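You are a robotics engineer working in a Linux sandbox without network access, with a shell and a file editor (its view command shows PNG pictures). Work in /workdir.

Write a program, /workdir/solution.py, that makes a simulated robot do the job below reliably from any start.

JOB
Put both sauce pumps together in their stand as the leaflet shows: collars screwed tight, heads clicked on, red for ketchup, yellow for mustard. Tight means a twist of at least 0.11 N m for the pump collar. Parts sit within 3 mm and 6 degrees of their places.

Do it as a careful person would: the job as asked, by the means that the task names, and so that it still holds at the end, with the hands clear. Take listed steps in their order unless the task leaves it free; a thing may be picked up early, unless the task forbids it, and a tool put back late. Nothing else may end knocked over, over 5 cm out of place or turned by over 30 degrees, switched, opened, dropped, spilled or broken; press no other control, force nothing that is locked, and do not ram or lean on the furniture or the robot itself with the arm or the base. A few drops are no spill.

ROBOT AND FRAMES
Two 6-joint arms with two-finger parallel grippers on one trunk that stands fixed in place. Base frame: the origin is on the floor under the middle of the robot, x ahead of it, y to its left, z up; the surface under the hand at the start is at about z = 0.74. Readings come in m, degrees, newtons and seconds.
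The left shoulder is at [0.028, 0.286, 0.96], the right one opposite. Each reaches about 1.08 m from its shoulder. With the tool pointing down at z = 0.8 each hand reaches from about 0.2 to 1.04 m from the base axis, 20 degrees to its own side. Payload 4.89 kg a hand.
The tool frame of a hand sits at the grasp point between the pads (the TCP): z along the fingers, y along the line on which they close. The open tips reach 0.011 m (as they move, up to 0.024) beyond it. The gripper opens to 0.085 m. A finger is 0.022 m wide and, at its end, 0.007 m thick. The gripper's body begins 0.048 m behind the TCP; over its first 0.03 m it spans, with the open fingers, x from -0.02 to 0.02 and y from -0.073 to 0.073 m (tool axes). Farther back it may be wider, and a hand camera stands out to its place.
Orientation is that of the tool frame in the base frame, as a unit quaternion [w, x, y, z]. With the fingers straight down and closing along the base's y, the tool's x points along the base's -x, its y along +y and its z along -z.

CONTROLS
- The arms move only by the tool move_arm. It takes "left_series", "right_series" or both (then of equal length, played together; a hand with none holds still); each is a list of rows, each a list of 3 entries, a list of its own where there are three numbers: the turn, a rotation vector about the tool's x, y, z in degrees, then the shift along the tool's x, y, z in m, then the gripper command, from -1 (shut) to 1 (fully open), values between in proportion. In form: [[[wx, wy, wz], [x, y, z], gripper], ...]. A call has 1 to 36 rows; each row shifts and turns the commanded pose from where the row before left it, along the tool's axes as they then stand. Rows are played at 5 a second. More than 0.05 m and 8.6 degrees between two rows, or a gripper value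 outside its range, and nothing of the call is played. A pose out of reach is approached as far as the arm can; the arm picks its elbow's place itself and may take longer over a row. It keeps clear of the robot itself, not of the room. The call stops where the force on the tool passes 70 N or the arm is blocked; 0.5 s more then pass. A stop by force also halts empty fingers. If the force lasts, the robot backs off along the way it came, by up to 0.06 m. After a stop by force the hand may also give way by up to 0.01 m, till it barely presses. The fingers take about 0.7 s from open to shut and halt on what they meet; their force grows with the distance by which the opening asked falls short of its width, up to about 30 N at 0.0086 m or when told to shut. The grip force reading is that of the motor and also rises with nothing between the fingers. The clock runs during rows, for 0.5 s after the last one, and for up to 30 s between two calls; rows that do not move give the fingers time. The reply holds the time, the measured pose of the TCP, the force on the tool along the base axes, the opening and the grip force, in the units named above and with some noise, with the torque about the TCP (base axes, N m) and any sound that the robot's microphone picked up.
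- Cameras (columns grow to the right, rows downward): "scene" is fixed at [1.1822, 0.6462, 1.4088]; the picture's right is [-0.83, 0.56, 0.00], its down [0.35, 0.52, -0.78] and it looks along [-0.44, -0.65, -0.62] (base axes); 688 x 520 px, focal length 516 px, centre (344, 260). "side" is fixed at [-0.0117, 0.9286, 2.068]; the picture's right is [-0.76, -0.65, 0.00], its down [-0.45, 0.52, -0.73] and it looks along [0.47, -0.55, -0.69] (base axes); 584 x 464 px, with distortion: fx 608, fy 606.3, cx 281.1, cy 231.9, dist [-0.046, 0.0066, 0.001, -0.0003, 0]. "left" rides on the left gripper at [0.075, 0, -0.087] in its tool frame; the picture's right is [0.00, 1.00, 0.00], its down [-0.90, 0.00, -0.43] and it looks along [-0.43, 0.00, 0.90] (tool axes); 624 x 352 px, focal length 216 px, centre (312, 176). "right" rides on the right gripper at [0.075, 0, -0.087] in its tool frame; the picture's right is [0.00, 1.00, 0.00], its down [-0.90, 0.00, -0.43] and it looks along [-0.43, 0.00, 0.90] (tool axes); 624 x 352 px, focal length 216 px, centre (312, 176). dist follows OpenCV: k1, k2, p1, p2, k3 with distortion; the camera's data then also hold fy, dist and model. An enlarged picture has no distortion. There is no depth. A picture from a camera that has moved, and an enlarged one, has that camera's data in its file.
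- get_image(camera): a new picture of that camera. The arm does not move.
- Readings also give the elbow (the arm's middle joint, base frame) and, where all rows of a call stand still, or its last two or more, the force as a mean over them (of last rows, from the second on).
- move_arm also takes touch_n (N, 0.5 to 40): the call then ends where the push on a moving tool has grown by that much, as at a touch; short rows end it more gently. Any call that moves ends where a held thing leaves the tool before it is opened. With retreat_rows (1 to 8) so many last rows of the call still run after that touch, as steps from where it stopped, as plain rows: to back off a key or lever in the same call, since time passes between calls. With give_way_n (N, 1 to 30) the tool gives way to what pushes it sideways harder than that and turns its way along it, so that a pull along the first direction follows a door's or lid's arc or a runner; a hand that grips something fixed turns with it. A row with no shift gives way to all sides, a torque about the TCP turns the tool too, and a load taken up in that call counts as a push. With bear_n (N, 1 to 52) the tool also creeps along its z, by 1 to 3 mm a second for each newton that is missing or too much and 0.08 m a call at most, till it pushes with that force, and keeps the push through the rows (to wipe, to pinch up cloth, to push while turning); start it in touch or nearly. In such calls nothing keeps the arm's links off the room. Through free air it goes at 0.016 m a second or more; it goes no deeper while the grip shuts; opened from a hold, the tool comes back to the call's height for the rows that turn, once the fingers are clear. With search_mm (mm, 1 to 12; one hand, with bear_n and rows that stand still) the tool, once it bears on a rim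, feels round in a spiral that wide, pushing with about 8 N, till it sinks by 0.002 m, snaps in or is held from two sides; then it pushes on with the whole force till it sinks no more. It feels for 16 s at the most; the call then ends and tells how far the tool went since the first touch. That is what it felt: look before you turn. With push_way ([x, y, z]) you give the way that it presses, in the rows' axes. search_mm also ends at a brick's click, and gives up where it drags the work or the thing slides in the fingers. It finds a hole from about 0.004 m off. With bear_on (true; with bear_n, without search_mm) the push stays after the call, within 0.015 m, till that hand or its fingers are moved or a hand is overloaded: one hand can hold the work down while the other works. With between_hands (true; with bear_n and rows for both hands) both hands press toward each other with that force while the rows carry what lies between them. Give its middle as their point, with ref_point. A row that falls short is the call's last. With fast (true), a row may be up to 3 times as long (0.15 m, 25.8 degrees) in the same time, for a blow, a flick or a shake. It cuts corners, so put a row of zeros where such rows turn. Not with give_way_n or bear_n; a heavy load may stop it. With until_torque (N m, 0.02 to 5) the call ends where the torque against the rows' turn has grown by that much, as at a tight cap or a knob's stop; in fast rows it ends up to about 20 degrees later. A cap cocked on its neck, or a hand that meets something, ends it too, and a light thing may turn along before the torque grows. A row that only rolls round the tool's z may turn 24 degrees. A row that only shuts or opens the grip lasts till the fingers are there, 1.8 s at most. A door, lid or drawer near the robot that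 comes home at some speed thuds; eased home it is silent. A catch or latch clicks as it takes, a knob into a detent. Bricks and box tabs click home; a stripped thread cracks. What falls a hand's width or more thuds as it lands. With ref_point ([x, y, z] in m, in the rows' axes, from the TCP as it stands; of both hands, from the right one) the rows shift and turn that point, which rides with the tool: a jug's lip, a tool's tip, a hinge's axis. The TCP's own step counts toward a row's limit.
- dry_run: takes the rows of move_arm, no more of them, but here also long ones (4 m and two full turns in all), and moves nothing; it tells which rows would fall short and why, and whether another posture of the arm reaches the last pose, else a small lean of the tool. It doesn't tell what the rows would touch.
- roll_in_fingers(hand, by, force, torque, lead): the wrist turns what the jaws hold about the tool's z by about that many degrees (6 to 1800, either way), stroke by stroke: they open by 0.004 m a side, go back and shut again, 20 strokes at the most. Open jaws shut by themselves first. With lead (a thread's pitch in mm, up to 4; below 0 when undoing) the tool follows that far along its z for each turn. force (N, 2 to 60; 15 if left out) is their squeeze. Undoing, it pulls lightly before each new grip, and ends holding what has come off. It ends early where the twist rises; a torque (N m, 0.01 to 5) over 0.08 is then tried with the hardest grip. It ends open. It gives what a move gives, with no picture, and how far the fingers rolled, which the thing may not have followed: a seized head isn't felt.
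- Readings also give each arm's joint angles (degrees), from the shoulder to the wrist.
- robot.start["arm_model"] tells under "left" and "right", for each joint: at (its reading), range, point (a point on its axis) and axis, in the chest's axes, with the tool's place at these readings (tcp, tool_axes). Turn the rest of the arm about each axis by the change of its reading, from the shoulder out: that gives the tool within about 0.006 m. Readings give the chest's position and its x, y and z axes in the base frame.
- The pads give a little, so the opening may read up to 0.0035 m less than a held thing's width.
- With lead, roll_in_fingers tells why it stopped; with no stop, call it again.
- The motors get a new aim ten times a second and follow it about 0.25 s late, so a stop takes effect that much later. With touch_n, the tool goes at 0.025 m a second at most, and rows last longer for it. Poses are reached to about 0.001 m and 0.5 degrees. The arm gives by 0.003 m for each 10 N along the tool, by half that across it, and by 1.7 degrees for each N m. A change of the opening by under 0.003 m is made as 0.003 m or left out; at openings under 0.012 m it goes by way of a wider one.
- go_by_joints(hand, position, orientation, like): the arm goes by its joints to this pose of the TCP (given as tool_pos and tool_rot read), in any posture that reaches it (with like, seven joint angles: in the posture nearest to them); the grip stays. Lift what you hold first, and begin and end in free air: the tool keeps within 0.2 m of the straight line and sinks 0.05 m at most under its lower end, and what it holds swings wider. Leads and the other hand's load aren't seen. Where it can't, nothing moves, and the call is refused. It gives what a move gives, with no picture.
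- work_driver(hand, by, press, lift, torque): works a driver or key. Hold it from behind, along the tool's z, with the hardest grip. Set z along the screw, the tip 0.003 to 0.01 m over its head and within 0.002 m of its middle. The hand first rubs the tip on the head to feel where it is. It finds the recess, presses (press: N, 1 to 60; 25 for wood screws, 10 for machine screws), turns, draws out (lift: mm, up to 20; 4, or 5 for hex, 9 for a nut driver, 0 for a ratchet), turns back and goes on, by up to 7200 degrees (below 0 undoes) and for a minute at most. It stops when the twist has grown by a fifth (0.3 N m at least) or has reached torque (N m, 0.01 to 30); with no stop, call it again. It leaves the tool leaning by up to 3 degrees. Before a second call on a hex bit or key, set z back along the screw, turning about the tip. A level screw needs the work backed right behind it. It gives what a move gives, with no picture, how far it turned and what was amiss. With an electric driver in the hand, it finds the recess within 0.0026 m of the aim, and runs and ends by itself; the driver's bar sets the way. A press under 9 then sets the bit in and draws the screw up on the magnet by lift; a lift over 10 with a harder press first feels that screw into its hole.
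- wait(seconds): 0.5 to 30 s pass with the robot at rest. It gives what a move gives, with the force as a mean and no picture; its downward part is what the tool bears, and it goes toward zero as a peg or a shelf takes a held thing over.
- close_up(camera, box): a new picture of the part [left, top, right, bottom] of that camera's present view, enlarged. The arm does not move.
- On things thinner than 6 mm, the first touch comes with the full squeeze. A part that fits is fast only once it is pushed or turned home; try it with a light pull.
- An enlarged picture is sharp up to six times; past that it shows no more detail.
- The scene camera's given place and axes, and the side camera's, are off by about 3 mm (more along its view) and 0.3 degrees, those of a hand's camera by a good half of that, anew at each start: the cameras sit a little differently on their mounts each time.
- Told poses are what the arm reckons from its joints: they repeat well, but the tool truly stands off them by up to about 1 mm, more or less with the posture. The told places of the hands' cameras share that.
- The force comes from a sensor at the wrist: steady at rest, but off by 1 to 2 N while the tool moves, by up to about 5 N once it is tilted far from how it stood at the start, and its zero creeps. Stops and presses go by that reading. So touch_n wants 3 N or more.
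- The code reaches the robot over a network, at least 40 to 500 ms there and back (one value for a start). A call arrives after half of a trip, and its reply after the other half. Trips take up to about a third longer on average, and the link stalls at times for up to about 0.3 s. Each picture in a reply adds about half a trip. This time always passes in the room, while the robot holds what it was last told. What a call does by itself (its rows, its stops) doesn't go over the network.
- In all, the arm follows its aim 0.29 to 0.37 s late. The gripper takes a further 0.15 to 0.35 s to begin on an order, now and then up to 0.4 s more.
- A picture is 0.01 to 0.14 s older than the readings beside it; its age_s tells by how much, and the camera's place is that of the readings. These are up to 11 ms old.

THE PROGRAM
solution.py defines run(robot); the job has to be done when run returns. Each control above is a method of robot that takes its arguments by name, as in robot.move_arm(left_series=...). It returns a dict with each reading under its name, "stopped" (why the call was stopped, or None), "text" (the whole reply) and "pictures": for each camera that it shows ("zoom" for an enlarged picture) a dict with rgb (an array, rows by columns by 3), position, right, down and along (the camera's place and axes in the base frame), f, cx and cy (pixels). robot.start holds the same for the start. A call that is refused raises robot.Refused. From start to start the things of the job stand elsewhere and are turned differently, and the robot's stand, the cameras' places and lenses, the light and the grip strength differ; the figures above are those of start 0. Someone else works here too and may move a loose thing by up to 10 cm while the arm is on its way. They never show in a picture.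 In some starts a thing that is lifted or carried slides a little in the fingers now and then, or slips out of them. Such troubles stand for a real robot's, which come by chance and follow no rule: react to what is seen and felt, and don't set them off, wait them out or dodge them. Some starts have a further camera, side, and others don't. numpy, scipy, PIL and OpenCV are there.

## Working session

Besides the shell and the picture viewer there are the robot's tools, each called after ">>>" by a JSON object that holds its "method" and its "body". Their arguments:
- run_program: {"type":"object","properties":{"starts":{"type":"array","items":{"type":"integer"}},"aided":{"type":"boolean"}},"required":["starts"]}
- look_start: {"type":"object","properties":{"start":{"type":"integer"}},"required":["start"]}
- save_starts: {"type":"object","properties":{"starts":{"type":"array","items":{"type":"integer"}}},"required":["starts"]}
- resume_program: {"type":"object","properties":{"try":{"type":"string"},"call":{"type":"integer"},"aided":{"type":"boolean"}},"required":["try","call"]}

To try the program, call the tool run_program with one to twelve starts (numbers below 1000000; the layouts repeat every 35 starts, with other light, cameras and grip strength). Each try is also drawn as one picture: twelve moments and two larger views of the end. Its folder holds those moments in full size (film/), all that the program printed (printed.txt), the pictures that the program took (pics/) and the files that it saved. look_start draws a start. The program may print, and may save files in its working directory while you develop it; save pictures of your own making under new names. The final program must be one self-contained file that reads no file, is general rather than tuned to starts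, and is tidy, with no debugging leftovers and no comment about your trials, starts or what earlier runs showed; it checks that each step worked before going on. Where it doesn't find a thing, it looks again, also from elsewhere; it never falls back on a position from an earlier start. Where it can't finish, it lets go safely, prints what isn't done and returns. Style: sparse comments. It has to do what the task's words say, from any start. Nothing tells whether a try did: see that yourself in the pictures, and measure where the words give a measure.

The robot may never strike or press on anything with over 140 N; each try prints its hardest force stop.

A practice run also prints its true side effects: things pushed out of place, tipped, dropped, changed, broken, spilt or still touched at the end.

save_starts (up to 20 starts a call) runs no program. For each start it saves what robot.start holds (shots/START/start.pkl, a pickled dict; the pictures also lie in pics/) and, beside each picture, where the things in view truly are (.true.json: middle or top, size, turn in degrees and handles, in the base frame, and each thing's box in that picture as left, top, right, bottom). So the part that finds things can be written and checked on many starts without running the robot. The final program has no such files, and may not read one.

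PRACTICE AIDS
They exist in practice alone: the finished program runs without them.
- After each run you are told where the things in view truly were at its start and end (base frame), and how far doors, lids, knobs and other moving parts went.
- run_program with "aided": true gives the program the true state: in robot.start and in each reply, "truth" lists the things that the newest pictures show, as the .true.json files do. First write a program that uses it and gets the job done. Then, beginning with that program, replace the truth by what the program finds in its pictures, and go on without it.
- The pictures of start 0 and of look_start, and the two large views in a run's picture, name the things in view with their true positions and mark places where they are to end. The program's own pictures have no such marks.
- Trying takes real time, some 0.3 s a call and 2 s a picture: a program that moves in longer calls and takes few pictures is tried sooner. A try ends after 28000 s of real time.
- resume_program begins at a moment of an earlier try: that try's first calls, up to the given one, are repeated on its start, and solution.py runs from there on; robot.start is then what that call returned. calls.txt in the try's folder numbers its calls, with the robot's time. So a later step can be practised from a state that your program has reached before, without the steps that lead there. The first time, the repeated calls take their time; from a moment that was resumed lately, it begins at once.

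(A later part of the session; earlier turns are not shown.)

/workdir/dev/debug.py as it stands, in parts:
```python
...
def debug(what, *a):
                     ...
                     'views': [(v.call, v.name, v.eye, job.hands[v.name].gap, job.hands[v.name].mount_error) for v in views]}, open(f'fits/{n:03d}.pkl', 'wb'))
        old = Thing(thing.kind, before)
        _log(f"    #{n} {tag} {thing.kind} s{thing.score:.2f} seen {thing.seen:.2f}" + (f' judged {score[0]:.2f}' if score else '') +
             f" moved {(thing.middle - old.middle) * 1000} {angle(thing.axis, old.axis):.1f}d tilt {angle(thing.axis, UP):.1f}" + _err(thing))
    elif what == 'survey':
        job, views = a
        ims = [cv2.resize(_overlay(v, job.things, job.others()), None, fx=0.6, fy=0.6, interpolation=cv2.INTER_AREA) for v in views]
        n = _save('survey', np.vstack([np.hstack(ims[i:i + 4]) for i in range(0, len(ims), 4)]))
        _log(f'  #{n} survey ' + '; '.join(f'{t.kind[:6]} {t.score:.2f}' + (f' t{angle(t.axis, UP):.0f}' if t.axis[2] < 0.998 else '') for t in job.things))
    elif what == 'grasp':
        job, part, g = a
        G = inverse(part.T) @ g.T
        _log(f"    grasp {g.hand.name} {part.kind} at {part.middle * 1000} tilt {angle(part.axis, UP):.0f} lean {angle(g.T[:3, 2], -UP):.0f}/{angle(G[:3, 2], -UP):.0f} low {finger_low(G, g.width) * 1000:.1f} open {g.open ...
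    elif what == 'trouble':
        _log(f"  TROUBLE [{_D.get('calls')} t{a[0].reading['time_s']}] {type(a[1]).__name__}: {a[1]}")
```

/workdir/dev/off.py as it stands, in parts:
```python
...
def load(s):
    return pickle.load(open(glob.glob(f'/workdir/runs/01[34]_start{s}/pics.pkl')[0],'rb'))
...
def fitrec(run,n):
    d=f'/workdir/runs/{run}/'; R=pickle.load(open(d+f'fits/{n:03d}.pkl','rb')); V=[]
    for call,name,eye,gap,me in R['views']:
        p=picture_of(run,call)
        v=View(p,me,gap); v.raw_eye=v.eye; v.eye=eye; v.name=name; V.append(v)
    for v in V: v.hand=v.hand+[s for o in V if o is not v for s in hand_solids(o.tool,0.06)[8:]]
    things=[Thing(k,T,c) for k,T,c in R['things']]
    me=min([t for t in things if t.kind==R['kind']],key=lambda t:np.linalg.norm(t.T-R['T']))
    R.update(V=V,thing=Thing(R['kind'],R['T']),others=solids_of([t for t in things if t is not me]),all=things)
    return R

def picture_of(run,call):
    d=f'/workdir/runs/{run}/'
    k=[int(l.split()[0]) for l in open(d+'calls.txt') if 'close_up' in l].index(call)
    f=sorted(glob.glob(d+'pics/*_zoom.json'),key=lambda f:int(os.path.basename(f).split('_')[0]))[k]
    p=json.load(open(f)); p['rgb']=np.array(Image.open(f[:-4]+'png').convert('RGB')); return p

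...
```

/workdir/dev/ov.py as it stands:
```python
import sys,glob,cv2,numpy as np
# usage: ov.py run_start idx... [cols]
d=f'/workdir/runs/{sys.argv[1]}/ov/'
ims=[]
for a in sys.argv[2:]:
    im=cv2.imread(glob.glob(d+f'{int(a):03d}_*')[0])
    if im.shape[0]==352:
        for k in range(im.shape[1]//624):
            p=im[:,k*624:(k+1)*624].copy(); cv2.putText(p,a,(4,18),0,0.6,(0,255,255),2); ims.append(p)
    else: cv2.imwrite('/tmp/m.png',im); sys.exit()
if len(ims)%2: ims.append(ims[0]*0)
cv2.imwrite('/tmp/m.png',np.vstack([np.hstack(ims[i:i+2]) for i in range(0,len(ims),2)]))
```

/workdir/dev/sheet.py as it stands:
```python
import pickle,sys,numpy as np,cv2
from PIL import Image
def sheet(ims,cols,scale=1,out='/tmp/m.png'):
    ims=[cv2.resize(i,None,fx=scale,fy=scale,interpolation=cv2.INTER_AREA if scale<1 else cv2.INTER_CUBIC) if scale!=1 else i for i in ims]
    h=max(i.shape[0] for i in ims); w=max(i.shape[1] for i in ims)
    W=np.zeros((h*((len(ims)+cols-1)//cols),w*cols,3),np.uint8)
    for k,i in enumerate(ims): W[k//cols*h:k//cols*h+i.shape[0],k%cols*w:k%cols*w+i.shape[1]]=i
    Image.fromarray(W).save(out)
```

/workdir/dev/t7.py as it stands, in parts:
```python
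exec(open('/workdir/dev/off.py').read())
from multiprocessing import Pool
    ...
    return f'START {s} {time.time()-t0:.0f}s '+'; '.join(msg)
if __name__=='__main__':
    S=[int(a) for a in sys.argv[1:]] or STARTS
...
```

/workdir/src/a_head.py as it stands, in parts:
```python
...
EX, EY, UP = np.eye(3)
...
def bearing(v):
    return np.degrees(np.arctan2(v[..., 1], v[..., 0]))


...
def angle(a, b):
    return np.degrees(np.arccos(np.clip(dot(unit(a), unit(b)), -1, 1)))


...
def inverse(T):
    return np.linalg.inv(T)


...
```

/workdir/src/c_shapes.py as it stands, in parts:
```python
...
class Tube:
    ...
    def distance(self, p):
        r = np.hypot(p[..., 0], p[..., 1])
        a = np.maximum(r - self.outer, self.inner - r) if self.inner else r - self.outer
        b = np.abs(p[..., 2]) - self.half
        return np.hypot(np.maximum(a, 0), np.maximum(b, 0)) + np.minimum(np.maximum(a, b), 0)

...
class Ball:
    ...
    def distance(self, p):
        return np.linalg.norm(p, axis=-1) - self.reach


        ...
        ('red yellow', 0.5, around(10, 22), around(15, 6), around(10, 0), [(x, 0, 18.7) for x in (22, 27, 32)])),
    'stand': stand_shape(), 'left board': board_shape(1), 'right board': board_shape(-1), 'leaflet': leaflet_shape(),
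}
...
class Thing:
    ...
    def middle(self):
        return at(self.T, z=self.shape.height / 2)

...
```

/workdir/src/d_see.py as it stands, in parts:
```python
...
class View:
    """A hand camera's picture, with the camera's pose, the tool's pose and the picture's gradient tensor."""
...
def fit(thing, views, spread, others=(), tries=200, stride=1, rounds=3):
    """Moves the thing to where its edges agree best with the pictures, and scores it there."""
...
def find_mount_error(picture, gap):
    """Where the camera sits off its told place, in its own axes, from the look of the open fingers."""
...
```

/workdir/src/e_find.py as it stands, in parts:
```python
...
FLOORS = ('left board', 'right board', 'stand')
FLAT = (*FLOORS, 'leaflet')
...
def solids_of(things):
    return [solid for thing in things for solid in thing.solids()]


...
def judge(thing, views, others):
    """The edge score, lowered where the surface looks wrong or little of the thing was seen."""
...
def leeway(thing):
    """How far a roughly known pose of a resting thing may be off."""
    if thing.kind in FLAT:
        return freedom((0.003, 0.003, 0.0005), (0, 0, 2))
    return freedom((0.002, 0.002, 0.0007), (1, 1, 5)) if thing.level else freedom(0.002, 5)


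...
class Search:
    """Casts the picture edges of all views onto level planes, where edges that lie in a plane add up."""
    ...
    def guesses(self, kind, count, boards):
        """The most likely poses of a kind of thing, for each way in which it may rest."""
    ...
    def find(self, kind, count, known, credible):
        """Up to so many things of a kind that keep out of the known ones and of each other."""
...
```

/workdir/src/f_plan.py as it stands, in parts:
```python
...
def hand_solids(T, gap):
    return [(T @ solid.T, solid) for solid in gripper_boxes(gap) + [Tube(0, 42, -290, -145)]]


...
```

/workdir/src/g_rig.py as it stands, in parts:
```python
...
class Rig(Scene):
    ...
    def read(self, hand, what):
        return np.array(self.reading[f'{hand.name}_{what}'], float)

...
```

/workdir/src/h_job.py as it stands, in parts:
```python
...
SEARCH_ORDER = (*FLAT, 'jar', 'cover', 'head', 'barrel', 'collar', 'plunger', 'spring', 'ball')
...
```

```bash
cd /workdir && ls runs | grep -E "^0(24|36|37|38|41)" | tr '\n' ' '; cat > dev/t8.py <<'EOF'
exec(open('/workdir/dev/off.py').read())
from multiprocessing import Pool
def debug(*a): pass
def first_views(run):
    d=f'/workdir/runs/{run}/'
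    calls=[int(l.split()[0]) for l in open(d+'calls.txt') if 'close_up' in l]
    P=[picture_of(run,c) for c in calls[:18]]
    me=[find_mount_error(p,0.0852)[0] for p in P[:2]]
    V=[View(p,me[k%2],0.0852) for k,p in enumerate(P[2:])]
    for k,v in enumerate(V): v.hand=v.hand+hand_solids(V[k^1].tool,0.085)
    return V
def one(run):
    V=first_views(run)
    se=Search(V,(0.37,-0.65),(1.17,0.65)); known=[]; msg=[]
    for kind in SEARCH_ORDER:
        n=1 if kind in FLAT else 2
        F=se.find(kind,n,known,lambda t:1); known+=F
        if kind in FLAT: continue
        def tag(t):
            far=distance(t.middle[None],solids_of([k for k in known if k.kind in FLOORS[:2]]),0.3)[0]
            return f'{t.score:.2f}'+(f't{angle(t.axis,UP):.0f}' if angle(t.axis,UP)>4 else '')+(f'F{far*100:.0f}' if far>0.06 else '')
        rest=[t for t in se.tried if all(np.linalg.norm(t.middle-f.middle)>0.03 for f in F)]
        msg.append(f'{kind[:3]} '+' '.join(map(tag,F))+(' MISSING' if len(F)<n else '')+(f' ({tag(max(rest,key=lambda t:t.score))})' if rest else ''))
    return f'{run} '+'; '.join(msg)
if __name__=='__main__':
    S=sys.argv[1:]
    with Pool(2) as p:
        for m in p.imap(one,S): print(m,flush=True)
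EOF
export OMP_NUM_THREADS=1; time python3 dev/t8.py $(ls runs | grep -E "^0(36|37|38|41)_start")
```

```text
024_start1 024_start12 024_start14 024_start15 024_start2 024_start27 024_start30 024_start33 024_start34 024_start6 024_start7 024_start9 036_start10 036_start11 036_start16 036_start17 036_start18 036_start19 036_start20 036_start21 036_start22 036_start23 036_start24 036_start28 037_start66 037_start67 038_start70 038_start71 038_start72 038_start73 038_start74 038_start75 038_start76 038_start77 038_start78 038_start79 038_start80 038_start81 041_start73 041_start80 041_start82 041_start83 041_start84 041_start85 036_start10 jar 0.60 0.41t10; cov 0.51 0.43; hea 0.67 0.32; bar 0.51 0.30 (0.27t88F11); col 0.39 0.29 (0.16t91F11); plu 0.40 0.26t91F10 (0.27t95); spr 0.30 0.25 (0.08); bal 0.32 0.31 (0.05F22)
036_start11 jar 0.65t8 0.56 (0.39t89F12); cov 0.55 0.51; hea 0.64 0.50; bar 0.38 0.37t89 (0.32t89F11); col 0.43 0.41t21 (0.23t91F14); plu 0.48 0.40 (0.26t93F9); spr 0.31 0.26 (0.09); bal 0.56 0.54 (0.04F22)
036_start16 jar 0.65 0.54t9 (0.35t90F23); cov 0.53 0.51; hea 0.67 0.45; bar 0.52t86 0.31t88 (0.25t82F7); col 0.44 0.40t23 (0.21t94); plu 0.40 0.22t87 (0.20t93); spr 0.54t89 0.28 (0.07); bal 0.48 0.33 (0.04F22)
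036_start17 jar 0.63t9 0.54 (0.40t89F28); cov 0.55 0.51; hea 0.66 0.52; bar 0.39 0.36 (0.26t93); col 0.38 0.37 (0.19t93F13); plu 0.49 0.43 (0.25); spr 0.32 0.31 (0.10); bal 0.45 0.40 (0.05F23)
036_start18 jar 0.66t8 0.60 (0.36t85); cov 0.55 0.54; hea 0.61 0.49; bar 0.51 0.40 (0.22t85); col 0.42 0.41 (0.20t86); plu 0.47 0.40 (0.30t96F6); spr 0.45t89 0.23 (0.07); bal 0.54 0.35 (0.05F22)
036_start19 jar 0.64 0.56t10; cov 0.58 0.52; hea 0.60t23 0.53; bar 0.52t87F9 0.44t86 (0.20t86F7); col 0.46 0.40t18 (0.22t88F11); plu 0.48 0.47 (0.26t94); spr 0.38 0.28 (0.03t90F22); bal 0.52 0.42 (0.06F22)
036_start20 jar 0.65 0.60t8 (0.41t89F23); cov 0.54 0.53; hea 0.66 0.52; bar 0.38 0.37 (0.27t82F8); col 0.47t18 0.40t18 (0.15); plu 0.47 0.43 (0.32t93); spr 0.36 0.31 (0.11); bal 0.54 0.49 (0.04F22)
036_start21 jar 0.63t10 0.60t8 (0.37t91F15); cov 0.58 0.49; hea 0.66 0.48; bar 0.50t86 0.40 (0.27t91F6); col 0.37t19 0.37t20 (0.22t86); plu 0.46 0.39 (0.31t95); spr 0.64t90 0.24 (0.08); bal 0.43 0.40 (0.04F25)
036_start22 jar 0.58t10 0.58t10 (0.38t90F22); cov 0.48 0.48; hea 0.52t21 0.35t21; bar 0.47t84 0.42; col 0.43 0.39 (0.20); plu 0.47 0.41 (0.24t98); spr 0.30 0.26 (0.09); bal 0.46 0.46 (0.03F22)
036_start23 jar 0.64 0.60 (0.43t93F14); cov 0.61 0.52; hea 0.69 0.50; bar 0.50 0.44 (0.27t92F6); col 0.44 0.42 (0.24t92F7); plu 0.50 0.48 (0.36t94F8); spr 0.57t90 0.31; bal 0.33 0.32 (0.04F20)
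036_start24 jar 0.65t8 0.59t8 (0.27t91); cov 0.55 0.49; hea 0.53 0.40; bar 0.62t86 0.45 (0.29t83F7); col 0.40t19 0.39 (0.21t92); plu 0.46 0.42 (0.38t93); spr 0.35 0.30 (0.16t88F8); bal 0.52 0.47 (0.09F27)
036_start28 jar 0.68t9 0.51; cov 0.47 0.44; hea 0.67 0.48; bar 0.44t84F7 0.38 (0.24t85); col 0.41 0.36 (0.27t91); plu 0.52 0.42 (0.21t97); spr 0.35t89 0.34 (0.13); bal 0.58 0.39 (0.04F22)
037_start66 jar 0.60t11 0.56t10 (0.35t92F11); cov 0.57 0.49; hea 0.62 0.51; bar 0.48t86 0.44 (0.25t89F8); col 0.37 0.35t14 (0.20t91F12); plu 0.48 0.37 (0.32t97F9); spr 0.32 0.30 (0.08); bal 0.51 0.38 (0.04F22)
037_start67 jar 0.62 0.58; cov 0.54 0.51; hea 0.66 0.41t18; bar 0.53t87 0.51t87; col 0.43 0.41 (0.21t92F12); plu 0.48 0.41 (0.26t97F9); spr 0.35 0.32 (0.03t89); bal 0.49 0.45 (0.05F22)
038_start70 jar 0.62 0.55; cov 0.51 0.50; hea 0.62 0.45; bar 0.40 0.34 (0.24t87F12); col 0.43 0.36t20 (0.29t88F20); plu 0.50t95 0.41 (0.19); spr 0.32t89 0.24 (0.13); bal 0.56 0.40 (0.07F20)
038_start71 jar 0.66 0.54t9 (0.39t90F25); cov 0.55 0.51; hea 0.69 0.55t23; bar 0.41 0.40 (0.26t84F7); col 0.45 0.41 (0.15t17F8); plu 0.44 0.43 (0.28t86F10); spr 0.38 0.33 (0.10); bal 0.63F9 0.47 (0.06F20)
038_start72 jar 0.50 0.49t11 (0.36t89F9); cov 0.58 0.46; hea 0.53 0.49; bar 0.42 0.42 (0.29t87F10); col 0.45 0.36t21 (0.22t89F10); plu 0.47 0.38 (0.27t95F6); spr 0.40 0.29 (0.12); bal 0.48 0.43 (0.04F22)
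038_start73 jar 0.61t9 0.52t10F30 (0.30t87); cov 0.53 0.44F30; hea 0.64t22 0.33F30; bar 0.59t86F6 0.23F30; col 0.42 0.29t16F30 (0.26t93F6); plu 0.48t95F6 0.27F30 (0.35t91F9); spr 0.37 0.29t90F30 (0.12F30); bal 0.73 0.39F30 (0.32F30)
038_start74 jar 0.63t10 0.60t8 (0.40t92F10); cov 0.56 0.46; hea 0.64 0.51; bar 0.38t87 0.36 (0.27t92F7); col 0.37 0.37t16; plu 0.51 0.36t95 (0.20); spr 0.35 0.32 (0.04t91); bal 0.44 0.39 (0.05F26)
038_start75 jar 0.65 0.56 (0.39t90F23); cov 0.59 0.52; hea 0.60 0.47; bar 0.48 0.45 (0.37t83F10); col 0.45t21 0.43 (0.18t87F7); plu 0.49t95F7 0.48 (0.28t96); spr 0.33 0.30 (0.10); bal 0.70 0.36 (0.05F22)
038_start76 jar 0.69t8 0.51t8 (0.38t90F23); cov 0.50 0.47; hea 0.64 0.27; bar 0.40 0.38 (0.40t85F11); col 0.44 0.42 (0.24t87F11); plu 0.40 0.39 (0.27t95); spr 0.26t88 0.24 (0.10); bal 0.47 0.42 (0.04F22)
038_start77 jar 0.72t9 0.59t10 (0.37t94F15); cov 0.58 0.54; hea 0.64 0.46t22; bar 0.55t87 0.42 (0.28t93); col 0.43 0.39t19 (0.22t94F7); plu 0.50 0.36 (0.30t94); spr 0.34 0.32 (0.11); bal 0.66 0.51 (0.03)
038_start78 jar 0.60t10 0.57 (0.25t90); cov 0.58 0.49; hea 0.59 0.53t82; bar 0.43 0.39t86 (0.25t82); col 0.40 0.39 (0.18t96); plu 0.45 0.42 (0.24t97F6); spr 0.41t90 0.35 (0.07); bal 0.49 0.44 (0.03F26)
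038_start79 jar 0.70t10 0.54 (0.38t90F22); cov 0.56 0.52; hea 0.61t24 0.48; bar 0.45 0.36 (0.27t90F8); col 0.41t21 0.39 (0.17); plu 0.46 0.42 (0.24t89F7); spr 0.34 0.30 (0.09); bal 0.48 0.47 (0.04F22)
038_start80 jar 0.60 0.56t10 (0.38t86F14); cov 0.54 0.47; hea 0.66 0.45t20; bar 0.45 0.39 (0.35t86F10); col 0.38 0.37 (0.19t90F11); plu 0.37 0.33t93 (0.26t88F9); spr 0.38 0.24 (0.09); bal 0.50 0.35 (0.05F22)
038_start81 jar 0.64t8 0.52 (0.40t89F11); cov 0.52 0.49; hea 0.65 0.48; bar 0.40 0.35t89 (0.25t90F9); col 0.40 0.35t20 (0.27t91F14); plu 0.46 0.40 (0.31t92); spr 0.28 0.27 (0.09); bal 0.51 0.48 (0.05F24)
041_start73 jar 0.61t9 0.46t10 (0.28t89F16); cov 0.53 0.48; hea 0.65t22 0.34t20; bar 0.60t86F6 0.34; col 0.41 0.41 (0.26t98F12); plu 0.49t95F6 0.42; spr 0.37 0.33t90 (0.10); bal 0.70 0.43 (0.03F6)
041_start80 jar 0.59 0.57t10 (0.38t89F23); cov 0.54 0.48; hea 0.64 0.45t20; bar 0.48 0.39 (0.38t86F8); col 0.38 0.36 (0.21t90F10); plu 0.40 0.24t92F10 (0.21t93); spr 0.38 0.23 (0.09); bal 0.50 0.38 (0.04F22)
041_start82 jar 0.56 0.56; cov 0.59 0.44; hea 0.53 0.51; bar 0.47 0.41 (0.24t87); col 0.42 0.37 (0.24t87); plu 0.47 0.42 (0.27t94); spr 0.47t89 0.29 (0.14); bal 0.79 0.43 (0.04F21)
041_start83 jar 0.53t90F30 0.51 (0.48t8); cov 0.50 0.47; hea 0.56 0.41t21; bar 0.42 0.41 (0.29t92F24); col 0.40 0.38t18 (0.29t87F20); plu 0.42 0.40 (0.23t94); spr 0.39t88 0.30 (0.07); bal 0.44 0.44 (0.07F20)
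041_start84 jar 0.51 0.47; cov 0.54 0.37; hea 0.52 0.48t18; bar 0.39 0.37 (0.23t92); col 0.33t18 0.32 (0.22t89); plu 0.47 0.38 (0.21t95); spr 0.30 0.21t87 (0.10); bal 0.45 0.38 (0.05F30)
041_start85 jar 0.58 0.57t9 (0.32t90F10); cov 0.57 0.46; hea 0.61 0.52; bar 0.49t87 0.40 (0.23t93); col 0.41 0.33t92F8 (0.31); plu 0.47 0.35t86 (0.24t88F7); spr 0.40t89 0.28 (0.11); bal 0.53 0.49 (0.06)
real	7m49.823s
user	15m1.826s
sys	0m14.373s
```

```bash
cd /workdir && cat > dev/t9.py <<'EOF'
exec(open('/workdir/dev/t8.py').read().split('def one')[0])
def one(arg):
    run,want=arg.split(':')
    V=first_views(run); out=[run]
    se=Search(V,(0.37,-0.65),(1.17,0.65)); known=[]
    for kind in SEARCH_ORDER:
        n=1 if kind in FLAT else 2
        if want in kind:
            G=se.guesses(kind,n+(1 if kind in FLAT else 3),[t for t in known if t.kind in FLOORS]); O=solids_of(known)
            for t in G:
                b=t.middle; fit(t,V,leeway(t),O,100,2,2); s=t.score
                out.append(f'  {kind} {b*1000} -> {t.middle*1000} yaw {bearing(t.T[:3,0]):.0f} t{angle(t.axis,UP):.0f} s{s:.2f} seen {t.seen:.2f} j{judge(t,V,O):.2f}')
        F=se.find(kind,n,known,lambda t:1); known+=F
        if want in kind:
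            out.append('  found '+str([(t.middle*1000,round(t.score,2)) for t in F]))
            if kind!='left board': break
    return '\n'.join(out)
if __name__=='__main__':
    with Pool(2) as p:
        for m in p.imap(one,sys.argv[1:]): print(m,flush=True)
EOF
export OMP_NUM_THREADS=1; python3 dev/t9.py 036_start10:plunger 036_start16:plunger 041_start80:plunger 038_start73:board 041_start73:board
```

```text
036_start10
  plunger [ 804. -172.  786.] -> [ 804.45 -171.92  786.3 ] yaw 0 t0 s0.41 seen 2.17 j0.38
  plunger [698. 258. 786.] -> [697.9  258.46 786.02] yaw 0 t0 s0.17 seen 1.74 j0.15
  plunger [ 724. -356.  786.] -> [ 723.61 -355.05  786.01] yaw 0 t0 s0.11 seen 2.22 j0.07
  plunger [678. 264. 786.] -> [678.14 263.46 785.96] yaw 0 t0 s0.10 seen 1.73 j0.06
  plunger [774. 134. 786.] -> [774.13 133.96 785.99] yaw 0 t0 s0.06 seen 1.70 j0.04
  plunger [744.   136.   748.29] -> [743.74 136.17 748.18] yaw -174 t95 s0.29 seen 1.08 j0.26
  plunger [790.   -58.   748.29] -> [791.15 -57.75 749.14] yaw 96 t95 s0.35 seen 1.62 j0.08
  plunger [712.   -98.   748.29] -> [711.95 -97.81 748.52] yaw 6 t94 s0.24 seen 1.31 j0.22
  plunger [676.   -68.   756.29] -> [676.28 -67.34 755.59] yaw 96 t97 s0.25 seen 1.93 j0.23
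  plunger [778.   120.   748.29] -> [777.93 120.51 747.95] yaw 96 t94 s0.19 seen 1.52 j0.13
  plunger [778.   120.   753.13] -> [778.07 119.78 752.7 ] yaw -90 t85 s0.19 seen 2.15 j0.13
  plunger [676.   -68.   753.13] -> [676.19 -67.44 752.03] yaw -83 t88 s0.27 seen 1.88 j0.25
  plunger [760.   138.   753.13] -> [760.   137.64 752.33] yaw -174 t86 s0.19 seen 2.27 j0.10
  plunger [792.   -74.   753.13] -> [792.08 -73.95 751.87] yaw 96 t88 s0.22 seen 2.29 j0.07
  plunger [ 580.   -638.    753.13] -> [ 579.89 -637.42  752.91] yaw 6 t85 s0.16 seen 1.17 j0.14
  found [(array([ 804.54, -171.93,  786.92]), np.float64(0.4)), (array([676.03, -66.94, 751.3 ]), np.float64(0.26))]
036_start16
  plunger [810. 208. 786.] -> [809.88 208.16 785.99] yaw 0 t0 s0.43 seen 2.22 j0.39
  plunger [ 808. -322.  786.] -> [ 808.35 -322.71  786.02] yaw 0 t0 s0.12 seen 2.25 j0.05
  plunger [ 654. -142.  778.] -> [ 654.58 -141.24  777.97] yaw -0 t0 s0.12 seen 2.04 j0.11
  plunger [700. 172. 786.] -> [699.98 171.45 785.96] yaw 0 t0 s0.10 seen 2.18 j0.05
  plunger [ 774. -164.  786.] -> [ 774.27 -164.96  786.12] yaw 0 t0 s0.15 seen 2.21 j0.14
  plunger [ 646.   -112.    748.29] -> [ 645.62 -111.47  748.17] yaw -72 t94 s0.34 seen 1.59 j0.31
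  plunger [ 662.   -198.    748.29] -> [ 663.07 -198.51  747.16] yaw -90 t94 s0.29 seen 1.77 j0.21
  plunger [ 632.   -100.    748.29] -> [ 632.4  -100.26  748.16] yaw -78 t94 s0.22 seen 1.61 j0.21
  plunger [742.   -58.   756.29] -> [741.74 -57.62 756.29] yaw 102 t95 s0.22 seen 2.32 j0.08
  plunger [ 696.   -164.    748.29] -> [ 696.39 -165.07  748.13] yaw 0 t96 s0.16 seen 2.02 j0.06
  plunger [ 650.   -124.    753.13] -> [ 649.44 -124.12  753.29] yaw 120 t84 s0.13 seen 2.60 j0.12
  plunger [ 640.   -114.    753.13] -> [ 639.83 -113.71  752.87] yaw 120 t86 s0.22 seen 2.49 j0.21
  plunger [634.   -98.   753.13] -> [633.83 -98.42 752.68] yaw 102 t86 s0.21 seen 2.02 j0.19
  plunger [ 662.   -184.    761.13] -> [ 660.64 -183.55  762.48] yaw -90 t85 s0.16 seen 2.61 j0.16
  plunger [746.   -74.   753.13] -> [745.33 -73.69 753.27] yaw 102 t87 s0.19 seen 2.64 j0.10
  found [(array([809.91, 208.14, 786.  ]), np.float64(0.4)), (array([ 641.14, -112.82,  752.37]), np.float64(0.22))]
041_start80
  plunger [ 804. -174.  786.] -> [ 804.41 -173.38  786.16] yaw -0 t0 s0.42 seen 2.16 j0.40
  plunger [696. 258. 786.] -> [696.05 257.35 786.04] yaw -0 t0 s0.23 seen 1.78 j0.21
  plunger [ 724. -356.  786.] -> [ 724.97 -355.92  786.06] yaw 0 t0 s0.11 seen 2.23 j0.10
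  plunger [834. 186. 786.] -> [833.07 186.48 786.02] yaw 0 t0 s0.13 seen 2.06 j0.05
  plunger [786. -88. 786.] -> [785.68 -88.01 785.98] yaw 0 t0 s0.05 seen 2.28 j0.05
  plunger [742.   134.   748.29] -> [741.8  134.36 748.02] yaw -174 t95 s0.31 seen 1.05 j0.18
  plunger [788.   -60.   756.29] -> [788.5  -59.45 755.9 ] yaw 96 t96 s0.28 seen 1.88 j0.16
  plunger [ 694.   -402.    748.29] -> [ 694.75 -401.14  747.68] yaw 0 t95 s0.24 seen 1.69 j0.21
  plunger [ 710.   -106.    748.29] -> [ 710.   -106.16  748.15] yaw -6 t96 s0.15 seen 1.82 j0.14
  plunger [786.   122.   748.29] -> [786.35 123.06 748.09] yaw 96 t94 s0.15 seen 2.26 j0.08
  plunger [776.   120.   753.13] -> [775.66 119.56 752.45] yaw -90 t85 s0.19 seen 2.18 j0.11
  plunger [788.   -60.   753.13] -> [789.3  -60.02 752.91] yaw -84 t87 s0.24 seen 1.94 j0.16
  plunger [ 682.   -404.    761.13] -> [ 681.66 -404.92  761.42] yaw 0 t87 s0.19 seen 2.35 j0.18
  plunger [674.   -68.   753.13] -> [675.09 -68.01 753.21] yaw -84 t87 s0.23 seen 2.01 j0.21
  plunger [790.   -76.   753.13] -> [790.39 -75.68 753.33] yaw 96 t85 s0.20 seen 2.32 j0.17
  found [(array([ 804.46, -173.35,  786.44]), np.float64(0.4)), (array([675.3 , -68.36, 751.72]), np.float64(0.24))]
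038_start73
  left board [ 844. -284.  744.] -> [ 845.2  -284.17  743.41] yaw -0 t0 s0.34 seen 3.51 j0.32
  left board [844. 286. 744.] -> [844.93 286.62 743.35] yaw 0 t0 s0.31 seen 3.52 j0.30
  found [(array([ 845.2 , -284.17,  743.41]), np.float64(0.32))]
  right board [ 844. -284.  744.] -> [ 845.15 -283.98  743.52] yaw -0 t0 s0.54 seen 3.34 j0.52
  right board [844. 286. 744.] -> [844.47 286.94 743.78] yaw 0 t0 s0.28 seen 3.51 j0.27
  found [(array([ 845.15, -283.98,  743.52]), np.float64(0.52))]
041_start73
  left board [ 844. -284.  744.] -> [ 844.61 -284.06  743.62] yaw -0 t0 s0.33 seen 3.52 j0.32
  left board [846. 286. 744.] -> [845.44 286.32 743.26] yaw 0 t0 s0.37 seen 3.53 j0.35
  found [(array([845.44, 286.32, 743.26]), np.float64(0.35))]
  right board [ 844. -284.  744.] -> [ 845.15 -283.95  743.62] yaw -0 t0 s0.55 seen 3.52 j0.52
  right board [ 826. -302.  744.] -> [ 827.76 -302.03  743.85] yaw -90 t0 s0.23 seen 3.37 j0.22
  found [(array([ 845.15, -283.95,  743.62]), np.float64(0.52))]
```

```bash
cd /workdir && cat > /tmp/b.py <<'EOF'
exec(open('/workdir/dev/off.py').read())
seen={}
for d in sorted(glob.glob('/workdir/runs/0*_start*/state')):
    fs=sorted(glob.glob(d+'/*.pkl'),key=lambda f:int(os.path.basename(f)[:-4]))
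    if len(fs)<3: continue
    S=pickle.load(open(fs[1],'rb')); st=int(d.split('start')[1].split('/')[0])
    B={t[0]:t for t in S['things'] if t[0] in FLOORS[:2]}
    if len(B)<2 or len(B['left board'])<4: continue
    m=''
    for k,t in B.items():
        m+=f" {k[0]} {t[1][:2,3]*1000} {bearing(t[1][:3,0]):.0f} s{t[3]:.2f}"
    for kind in ('plunger','spring','barrel','ball'):
        for t in S['things']:
            if t[0]==kind and t[1][2,2]>0.99:
                b=min(B.values(),key=lambda b:np.linalg.norm(b[1][:3,3]-t[1][:3,3])); p=(inverse(b[1])@t[1])[:3,3]*1000
                if b[0][0]=='r': p[1]*=-1
                m+=f' {kind[:3]}({p[0]:.0f},{p[1]:.0f},{p[2]:.0f})'
    seen[st%35]=f'{st} {m}'
for k in sorted(seen): print(k,seen[k])
EOF
python3 /tmp/b.py; python3 dev/ov.py 041_start73 1
```

```text
0 0  l [843.35 234.73] -0 s0.42 r [ 846.74 -335.17] 0 s0.53 plu(14,35,8) spr(1,110,8) bar(-2,108,9) bar(-41,49,8) bal(-14,-130,0) bal(-30,-34,8)
1 1  l [795.97 235.14] -0 s0.47 r [ 795.48 -333.86] -0 s0.37 plu(-16,-117,8) plu(-81,-94,8) spr(-120,18,9) spr(-31,-115,9) bar(-20,75,8) bar(-4,119,8) bal(-232,-18,0) bal(-71,36,9)
2 2  l [795.1  285.71] -0 s0.40 r [ 793.87 -284.24] -0 s0.51 plu(-56,8,8) plu(-28,-107,8) spr(124,13,9) spr(-44,-40,8) bar(-97,-115,9) bar(-33,44,7) bal(50,-111,8) bal(-118,-112,9)
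3 73  l [846.03 286.03] 0 s0.35 r [ 845.15 -283.95] -0 s0.52 plu(13,19,8) spr(38,110,8) bar(-20,75,8) bal(-86,-130,0) bal(7,-48,9)
4 4  l [845.48 285.28] -0 s0.50 r [ 846.04 -284.54] -0 s0.51 plu(59,62,8) spr(38,134,0) spr(9,-85,9) bar(-21,-117,9) bal(-78,-104,9) bal(-23,-32,8)
5 5  l [795.36 284.41] 0 s0.45 r [ 795.2  -283.89] -0 s0.48 plu(-151,-103,0) spr(-80,-2,9) spr(-100,-5,10) bar(-19,31,9) bar(-80,50,9) bal(-38,-131,1) bal(-97,-99,9)
6 6  l [796.04 283.69] 0 s0.51 r [ 794.88 -285.63] 0 s0.50 plu(8,-92,8) plu(-106,-5,8) spr(-111,-113,8) bar(-20,-109,9) bar(-79,76,8) bal(-77,-132,0) bal(2,-20,9)
7 7  l [796.52 334.74] 0 s0.47 r [ 795.61 -234.08] 0 s0.53 plu(-78,-34,8) plu(-37,-133,-0) spr(49,101,9) spr(-63,-7,8) bar(16,44,8) bal(-110,130,1) bal(17,-105,8)
8 8  l [794.76 334.4 ] -0 s0.49 r [ 794.34 -235.93] 0 s0.49 plu(-36,42,8) plu(-53,116,8) spr(-151,-35,0) bar(-148,135,0) bal(-137,-82,8) bal(-58,0,9)
9 9  l [796.47 282.74] -0 s0.46 r [ 796.12 -283.49] -0 s0.52 plu(-56,-65,8) plu(-59,-63,8) spr(-124,-65,8) spr(109,-135,0) bar(-132,84,8) bar(-20,120,7) bal(-11,-41,8) bal(-72,-9,9)
10 80  l [794.57 283.85] -0 s0.47 r [ 794.63 -284.72] 0 s0.48 plu(10,-112,8) spr(-98,-27,9) spr(-12,-25,8) bar(-117,-114,9) bar(-17,114,10) bal(41,-99,9) bal(-68,68,9)
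11 11  l [794.64 285.29] -0 s0.47 r [ 795.13 -285.13] -0 s0.49 plu(7,-38,8) plu(-113,119,8) spr(-118,-117,8) spr(7,-89,9) bar(20,70,8) bal(101,7,8) bal(-97,-135,1)
12 82  l [846.8  384.46] -0 s0.49 r [ 845.64 -183.8 ] -0 s0.45 plu(-131,-104,8) plu(-94,-15,8) spr(-131,-106,9) bar(-114,-40,8) bar(-69,113,8) bal(-151,22,1) bal(-50,16,9)
13 83  l [795.66 234.06] 0 s0.42 r [ 796.44 -334.68] 0 s0.49 plu(25,83,8) plu(-130,-19,8) spr(102,25,8) bar(130,29,9) bar(-120,45,8) bal(-83,-47,9) bal(-74,-44,8)
14 84  l [797.73 385.21] -0 s0.47 r [ 795.35 -183.08] 0 s0.43 plu(13,26,8) plu(-76,25,8) spr(-19,-105,9) bar(-80,-14,7) bar(-22,141,-0) bal(-76,44,8) bal(-97,-106,9)
15 85  l [796.17 383.2 ] -0 s0.49 r [ 793.79 -184.81] 0 s0.47 plu(-122,-30,8) spr(106,-99,8) bar(-80,-1,8) bal(11,118,9) bal(1,-109,8)
16 16  l [796.17 284.95] 0 s0.47 r [ 795.25 -283.53] -1 s0.51 plu(14,-77,8) spr(-23,-119,9) bal(13,35,8) bal(-95,-109,9)
17 17  l [795.25 184.62] -0 s0.43 r [ 795.31 -384.58] 0 s0.46 plu(-80,-46,8) plu(-61,-90,8) spr(-147,-131,1) spr(-74,-135,0) bar(-21,75,8) bar(-18,75,7) bal(9,-74,9) bal(7,-58,8)
18 18  l [796.45 286.09] -0 s0.46 r [ 794.04 -284.66] 0 s0.56 plu(-103,-51,8) plu(-131,-105,8) spr(-24,-32,9) bar(-92,7,8) bar(43,71,8) bal(14,-104,8) bal(-68,-106,9)
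19 19  l [798.14 284.17] -0 s0.53 r [ 795.16 -284.19] 0 s0.51 plu(-23,37,8) plu(-89,135,-0) spr(75,28,9) spr(-66,-76,8) bal(11,-68,9) bal(-42,31,8)
20 20  l [795.97 285.72] 0 s0.47 r [ 795.45 -284.61] -0 s0.48 plu(-179,-90,-0) plu(-118,-51,8) spr(-108,-9,8) spr(-20,-70,9) bar(-20,75,8) bar(-18,112,8) bal(-34,-37,9) bal(-72,-67,8)
21 21  l [795.33 334.87] 0 s0.44 r [ 794.22 -235.26] 0 s0.50 plu(-78,-65,8) plu(-56,-116,8) spr(16,17,8) bar(-20,75,8) bal(-138,-39,8) bal(-92,60,8)
22 22  l [794.18 285.52] -0 s0.45 r [ 796.35 -284.67] 0 s0.47 plu(39,16,8) plu(-12,-112,8) spr(-133,47,9) spr(-1,119,8) bar(-116,72,8) bal(-18,-35,9) bal(-131,-67,8)
23 23  l [795.49 334.96] -0 s0.51 r [ 795.13 -235.64] 0 s0.50 plu(4,-82,8) plu(-134,-39,8) spr(-56,1,9) bar(-103,-7,8) bar(-44,-50,9) bal(-32,-23,9) bal(86,134,0)
24 24  l [794.39 383.62] -0 s0.49 r [ 795.34 -177.25] 1 s0.53 plu(11,-75,8) plu(-60,-109,8) spr(117,14,8) spr(-59,-69,9) bar(-68,-44,9) bal(76,42,9) bal(-72,18,8)
25 25  l [794.47 286.01] 0 s0.43 r [ 794.86 -285.15] 0 s0.53 plu(10,20,8) spr(8,-54,8) bar(-20,75,8) bal(-129,48,8) bal(-123,114,8)
26 26  l [844.35 183.02] -0 s0.44 r [ 845.2  -385.57] 0 s0.48 plu(-68,12,8) plu(-133,-101,8) spr(-3,-36,8) spr(-35,-95,9) bar(-4,109,8) bal(-20,-35,9) bal(-60,32,8)
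27 27  l [844.83 383.82] 0 s0.43 r [ 845.67 -185.45] 0 s0.42 plu(-42,-57,8) spr(70,-133,0) bar(-55,90,8) bar(14,76,9) bal(51,26,8) bal(-41,-21,9)
28 28  l [792.95 384.32] -0 s0.43 r [ 796.3  -185.34] 0 s0.49 plu(60,50,8) plu(7,-14,8) spr(-67,133,0) bar(-89,-102,8) bal(-148,-47,0) bal(-48,-22,9)
29 29  l [795.28 282.84] -0 s0.41 r [ 795.43 -284.44] 0 s0.46 spr(-45,7,9) bar(-20,75,8) bar(-20,75,8) bal(-129,-131,-0) bal(-104,29,9)
30 30  l [ 753.28 -233.61] -180 s0.45 r [755.58 335.31] -180 s0.47 spr(-82,-10,8) spr(-108,74,9) bar(-21,75,8) bar(-101,-96,8) bal(-56,-67,8) bal(14,-60,9)
33 33  l [844.61 386.17] 0 s0.45 r [ 845.57 -180.77] 1 s0.43 plu(-36,-30,8) plu(-16,-27,8) spr(-81,120,9) spr(-19,-106,9) bar(-82,-95,8) bar(-4,-120,8) bal(-138,-132,1) bal(-65,-101,8)
34 34  l [796.4  184.24] 0 s0.44 r [ 794.73 -384.59] 0 s0.51 plu(-38,114,8) plu(6,10,8) spr(69,33,9) bar(-139,121,8) bal(-20,-129,1) bal(-125,42,8)
```

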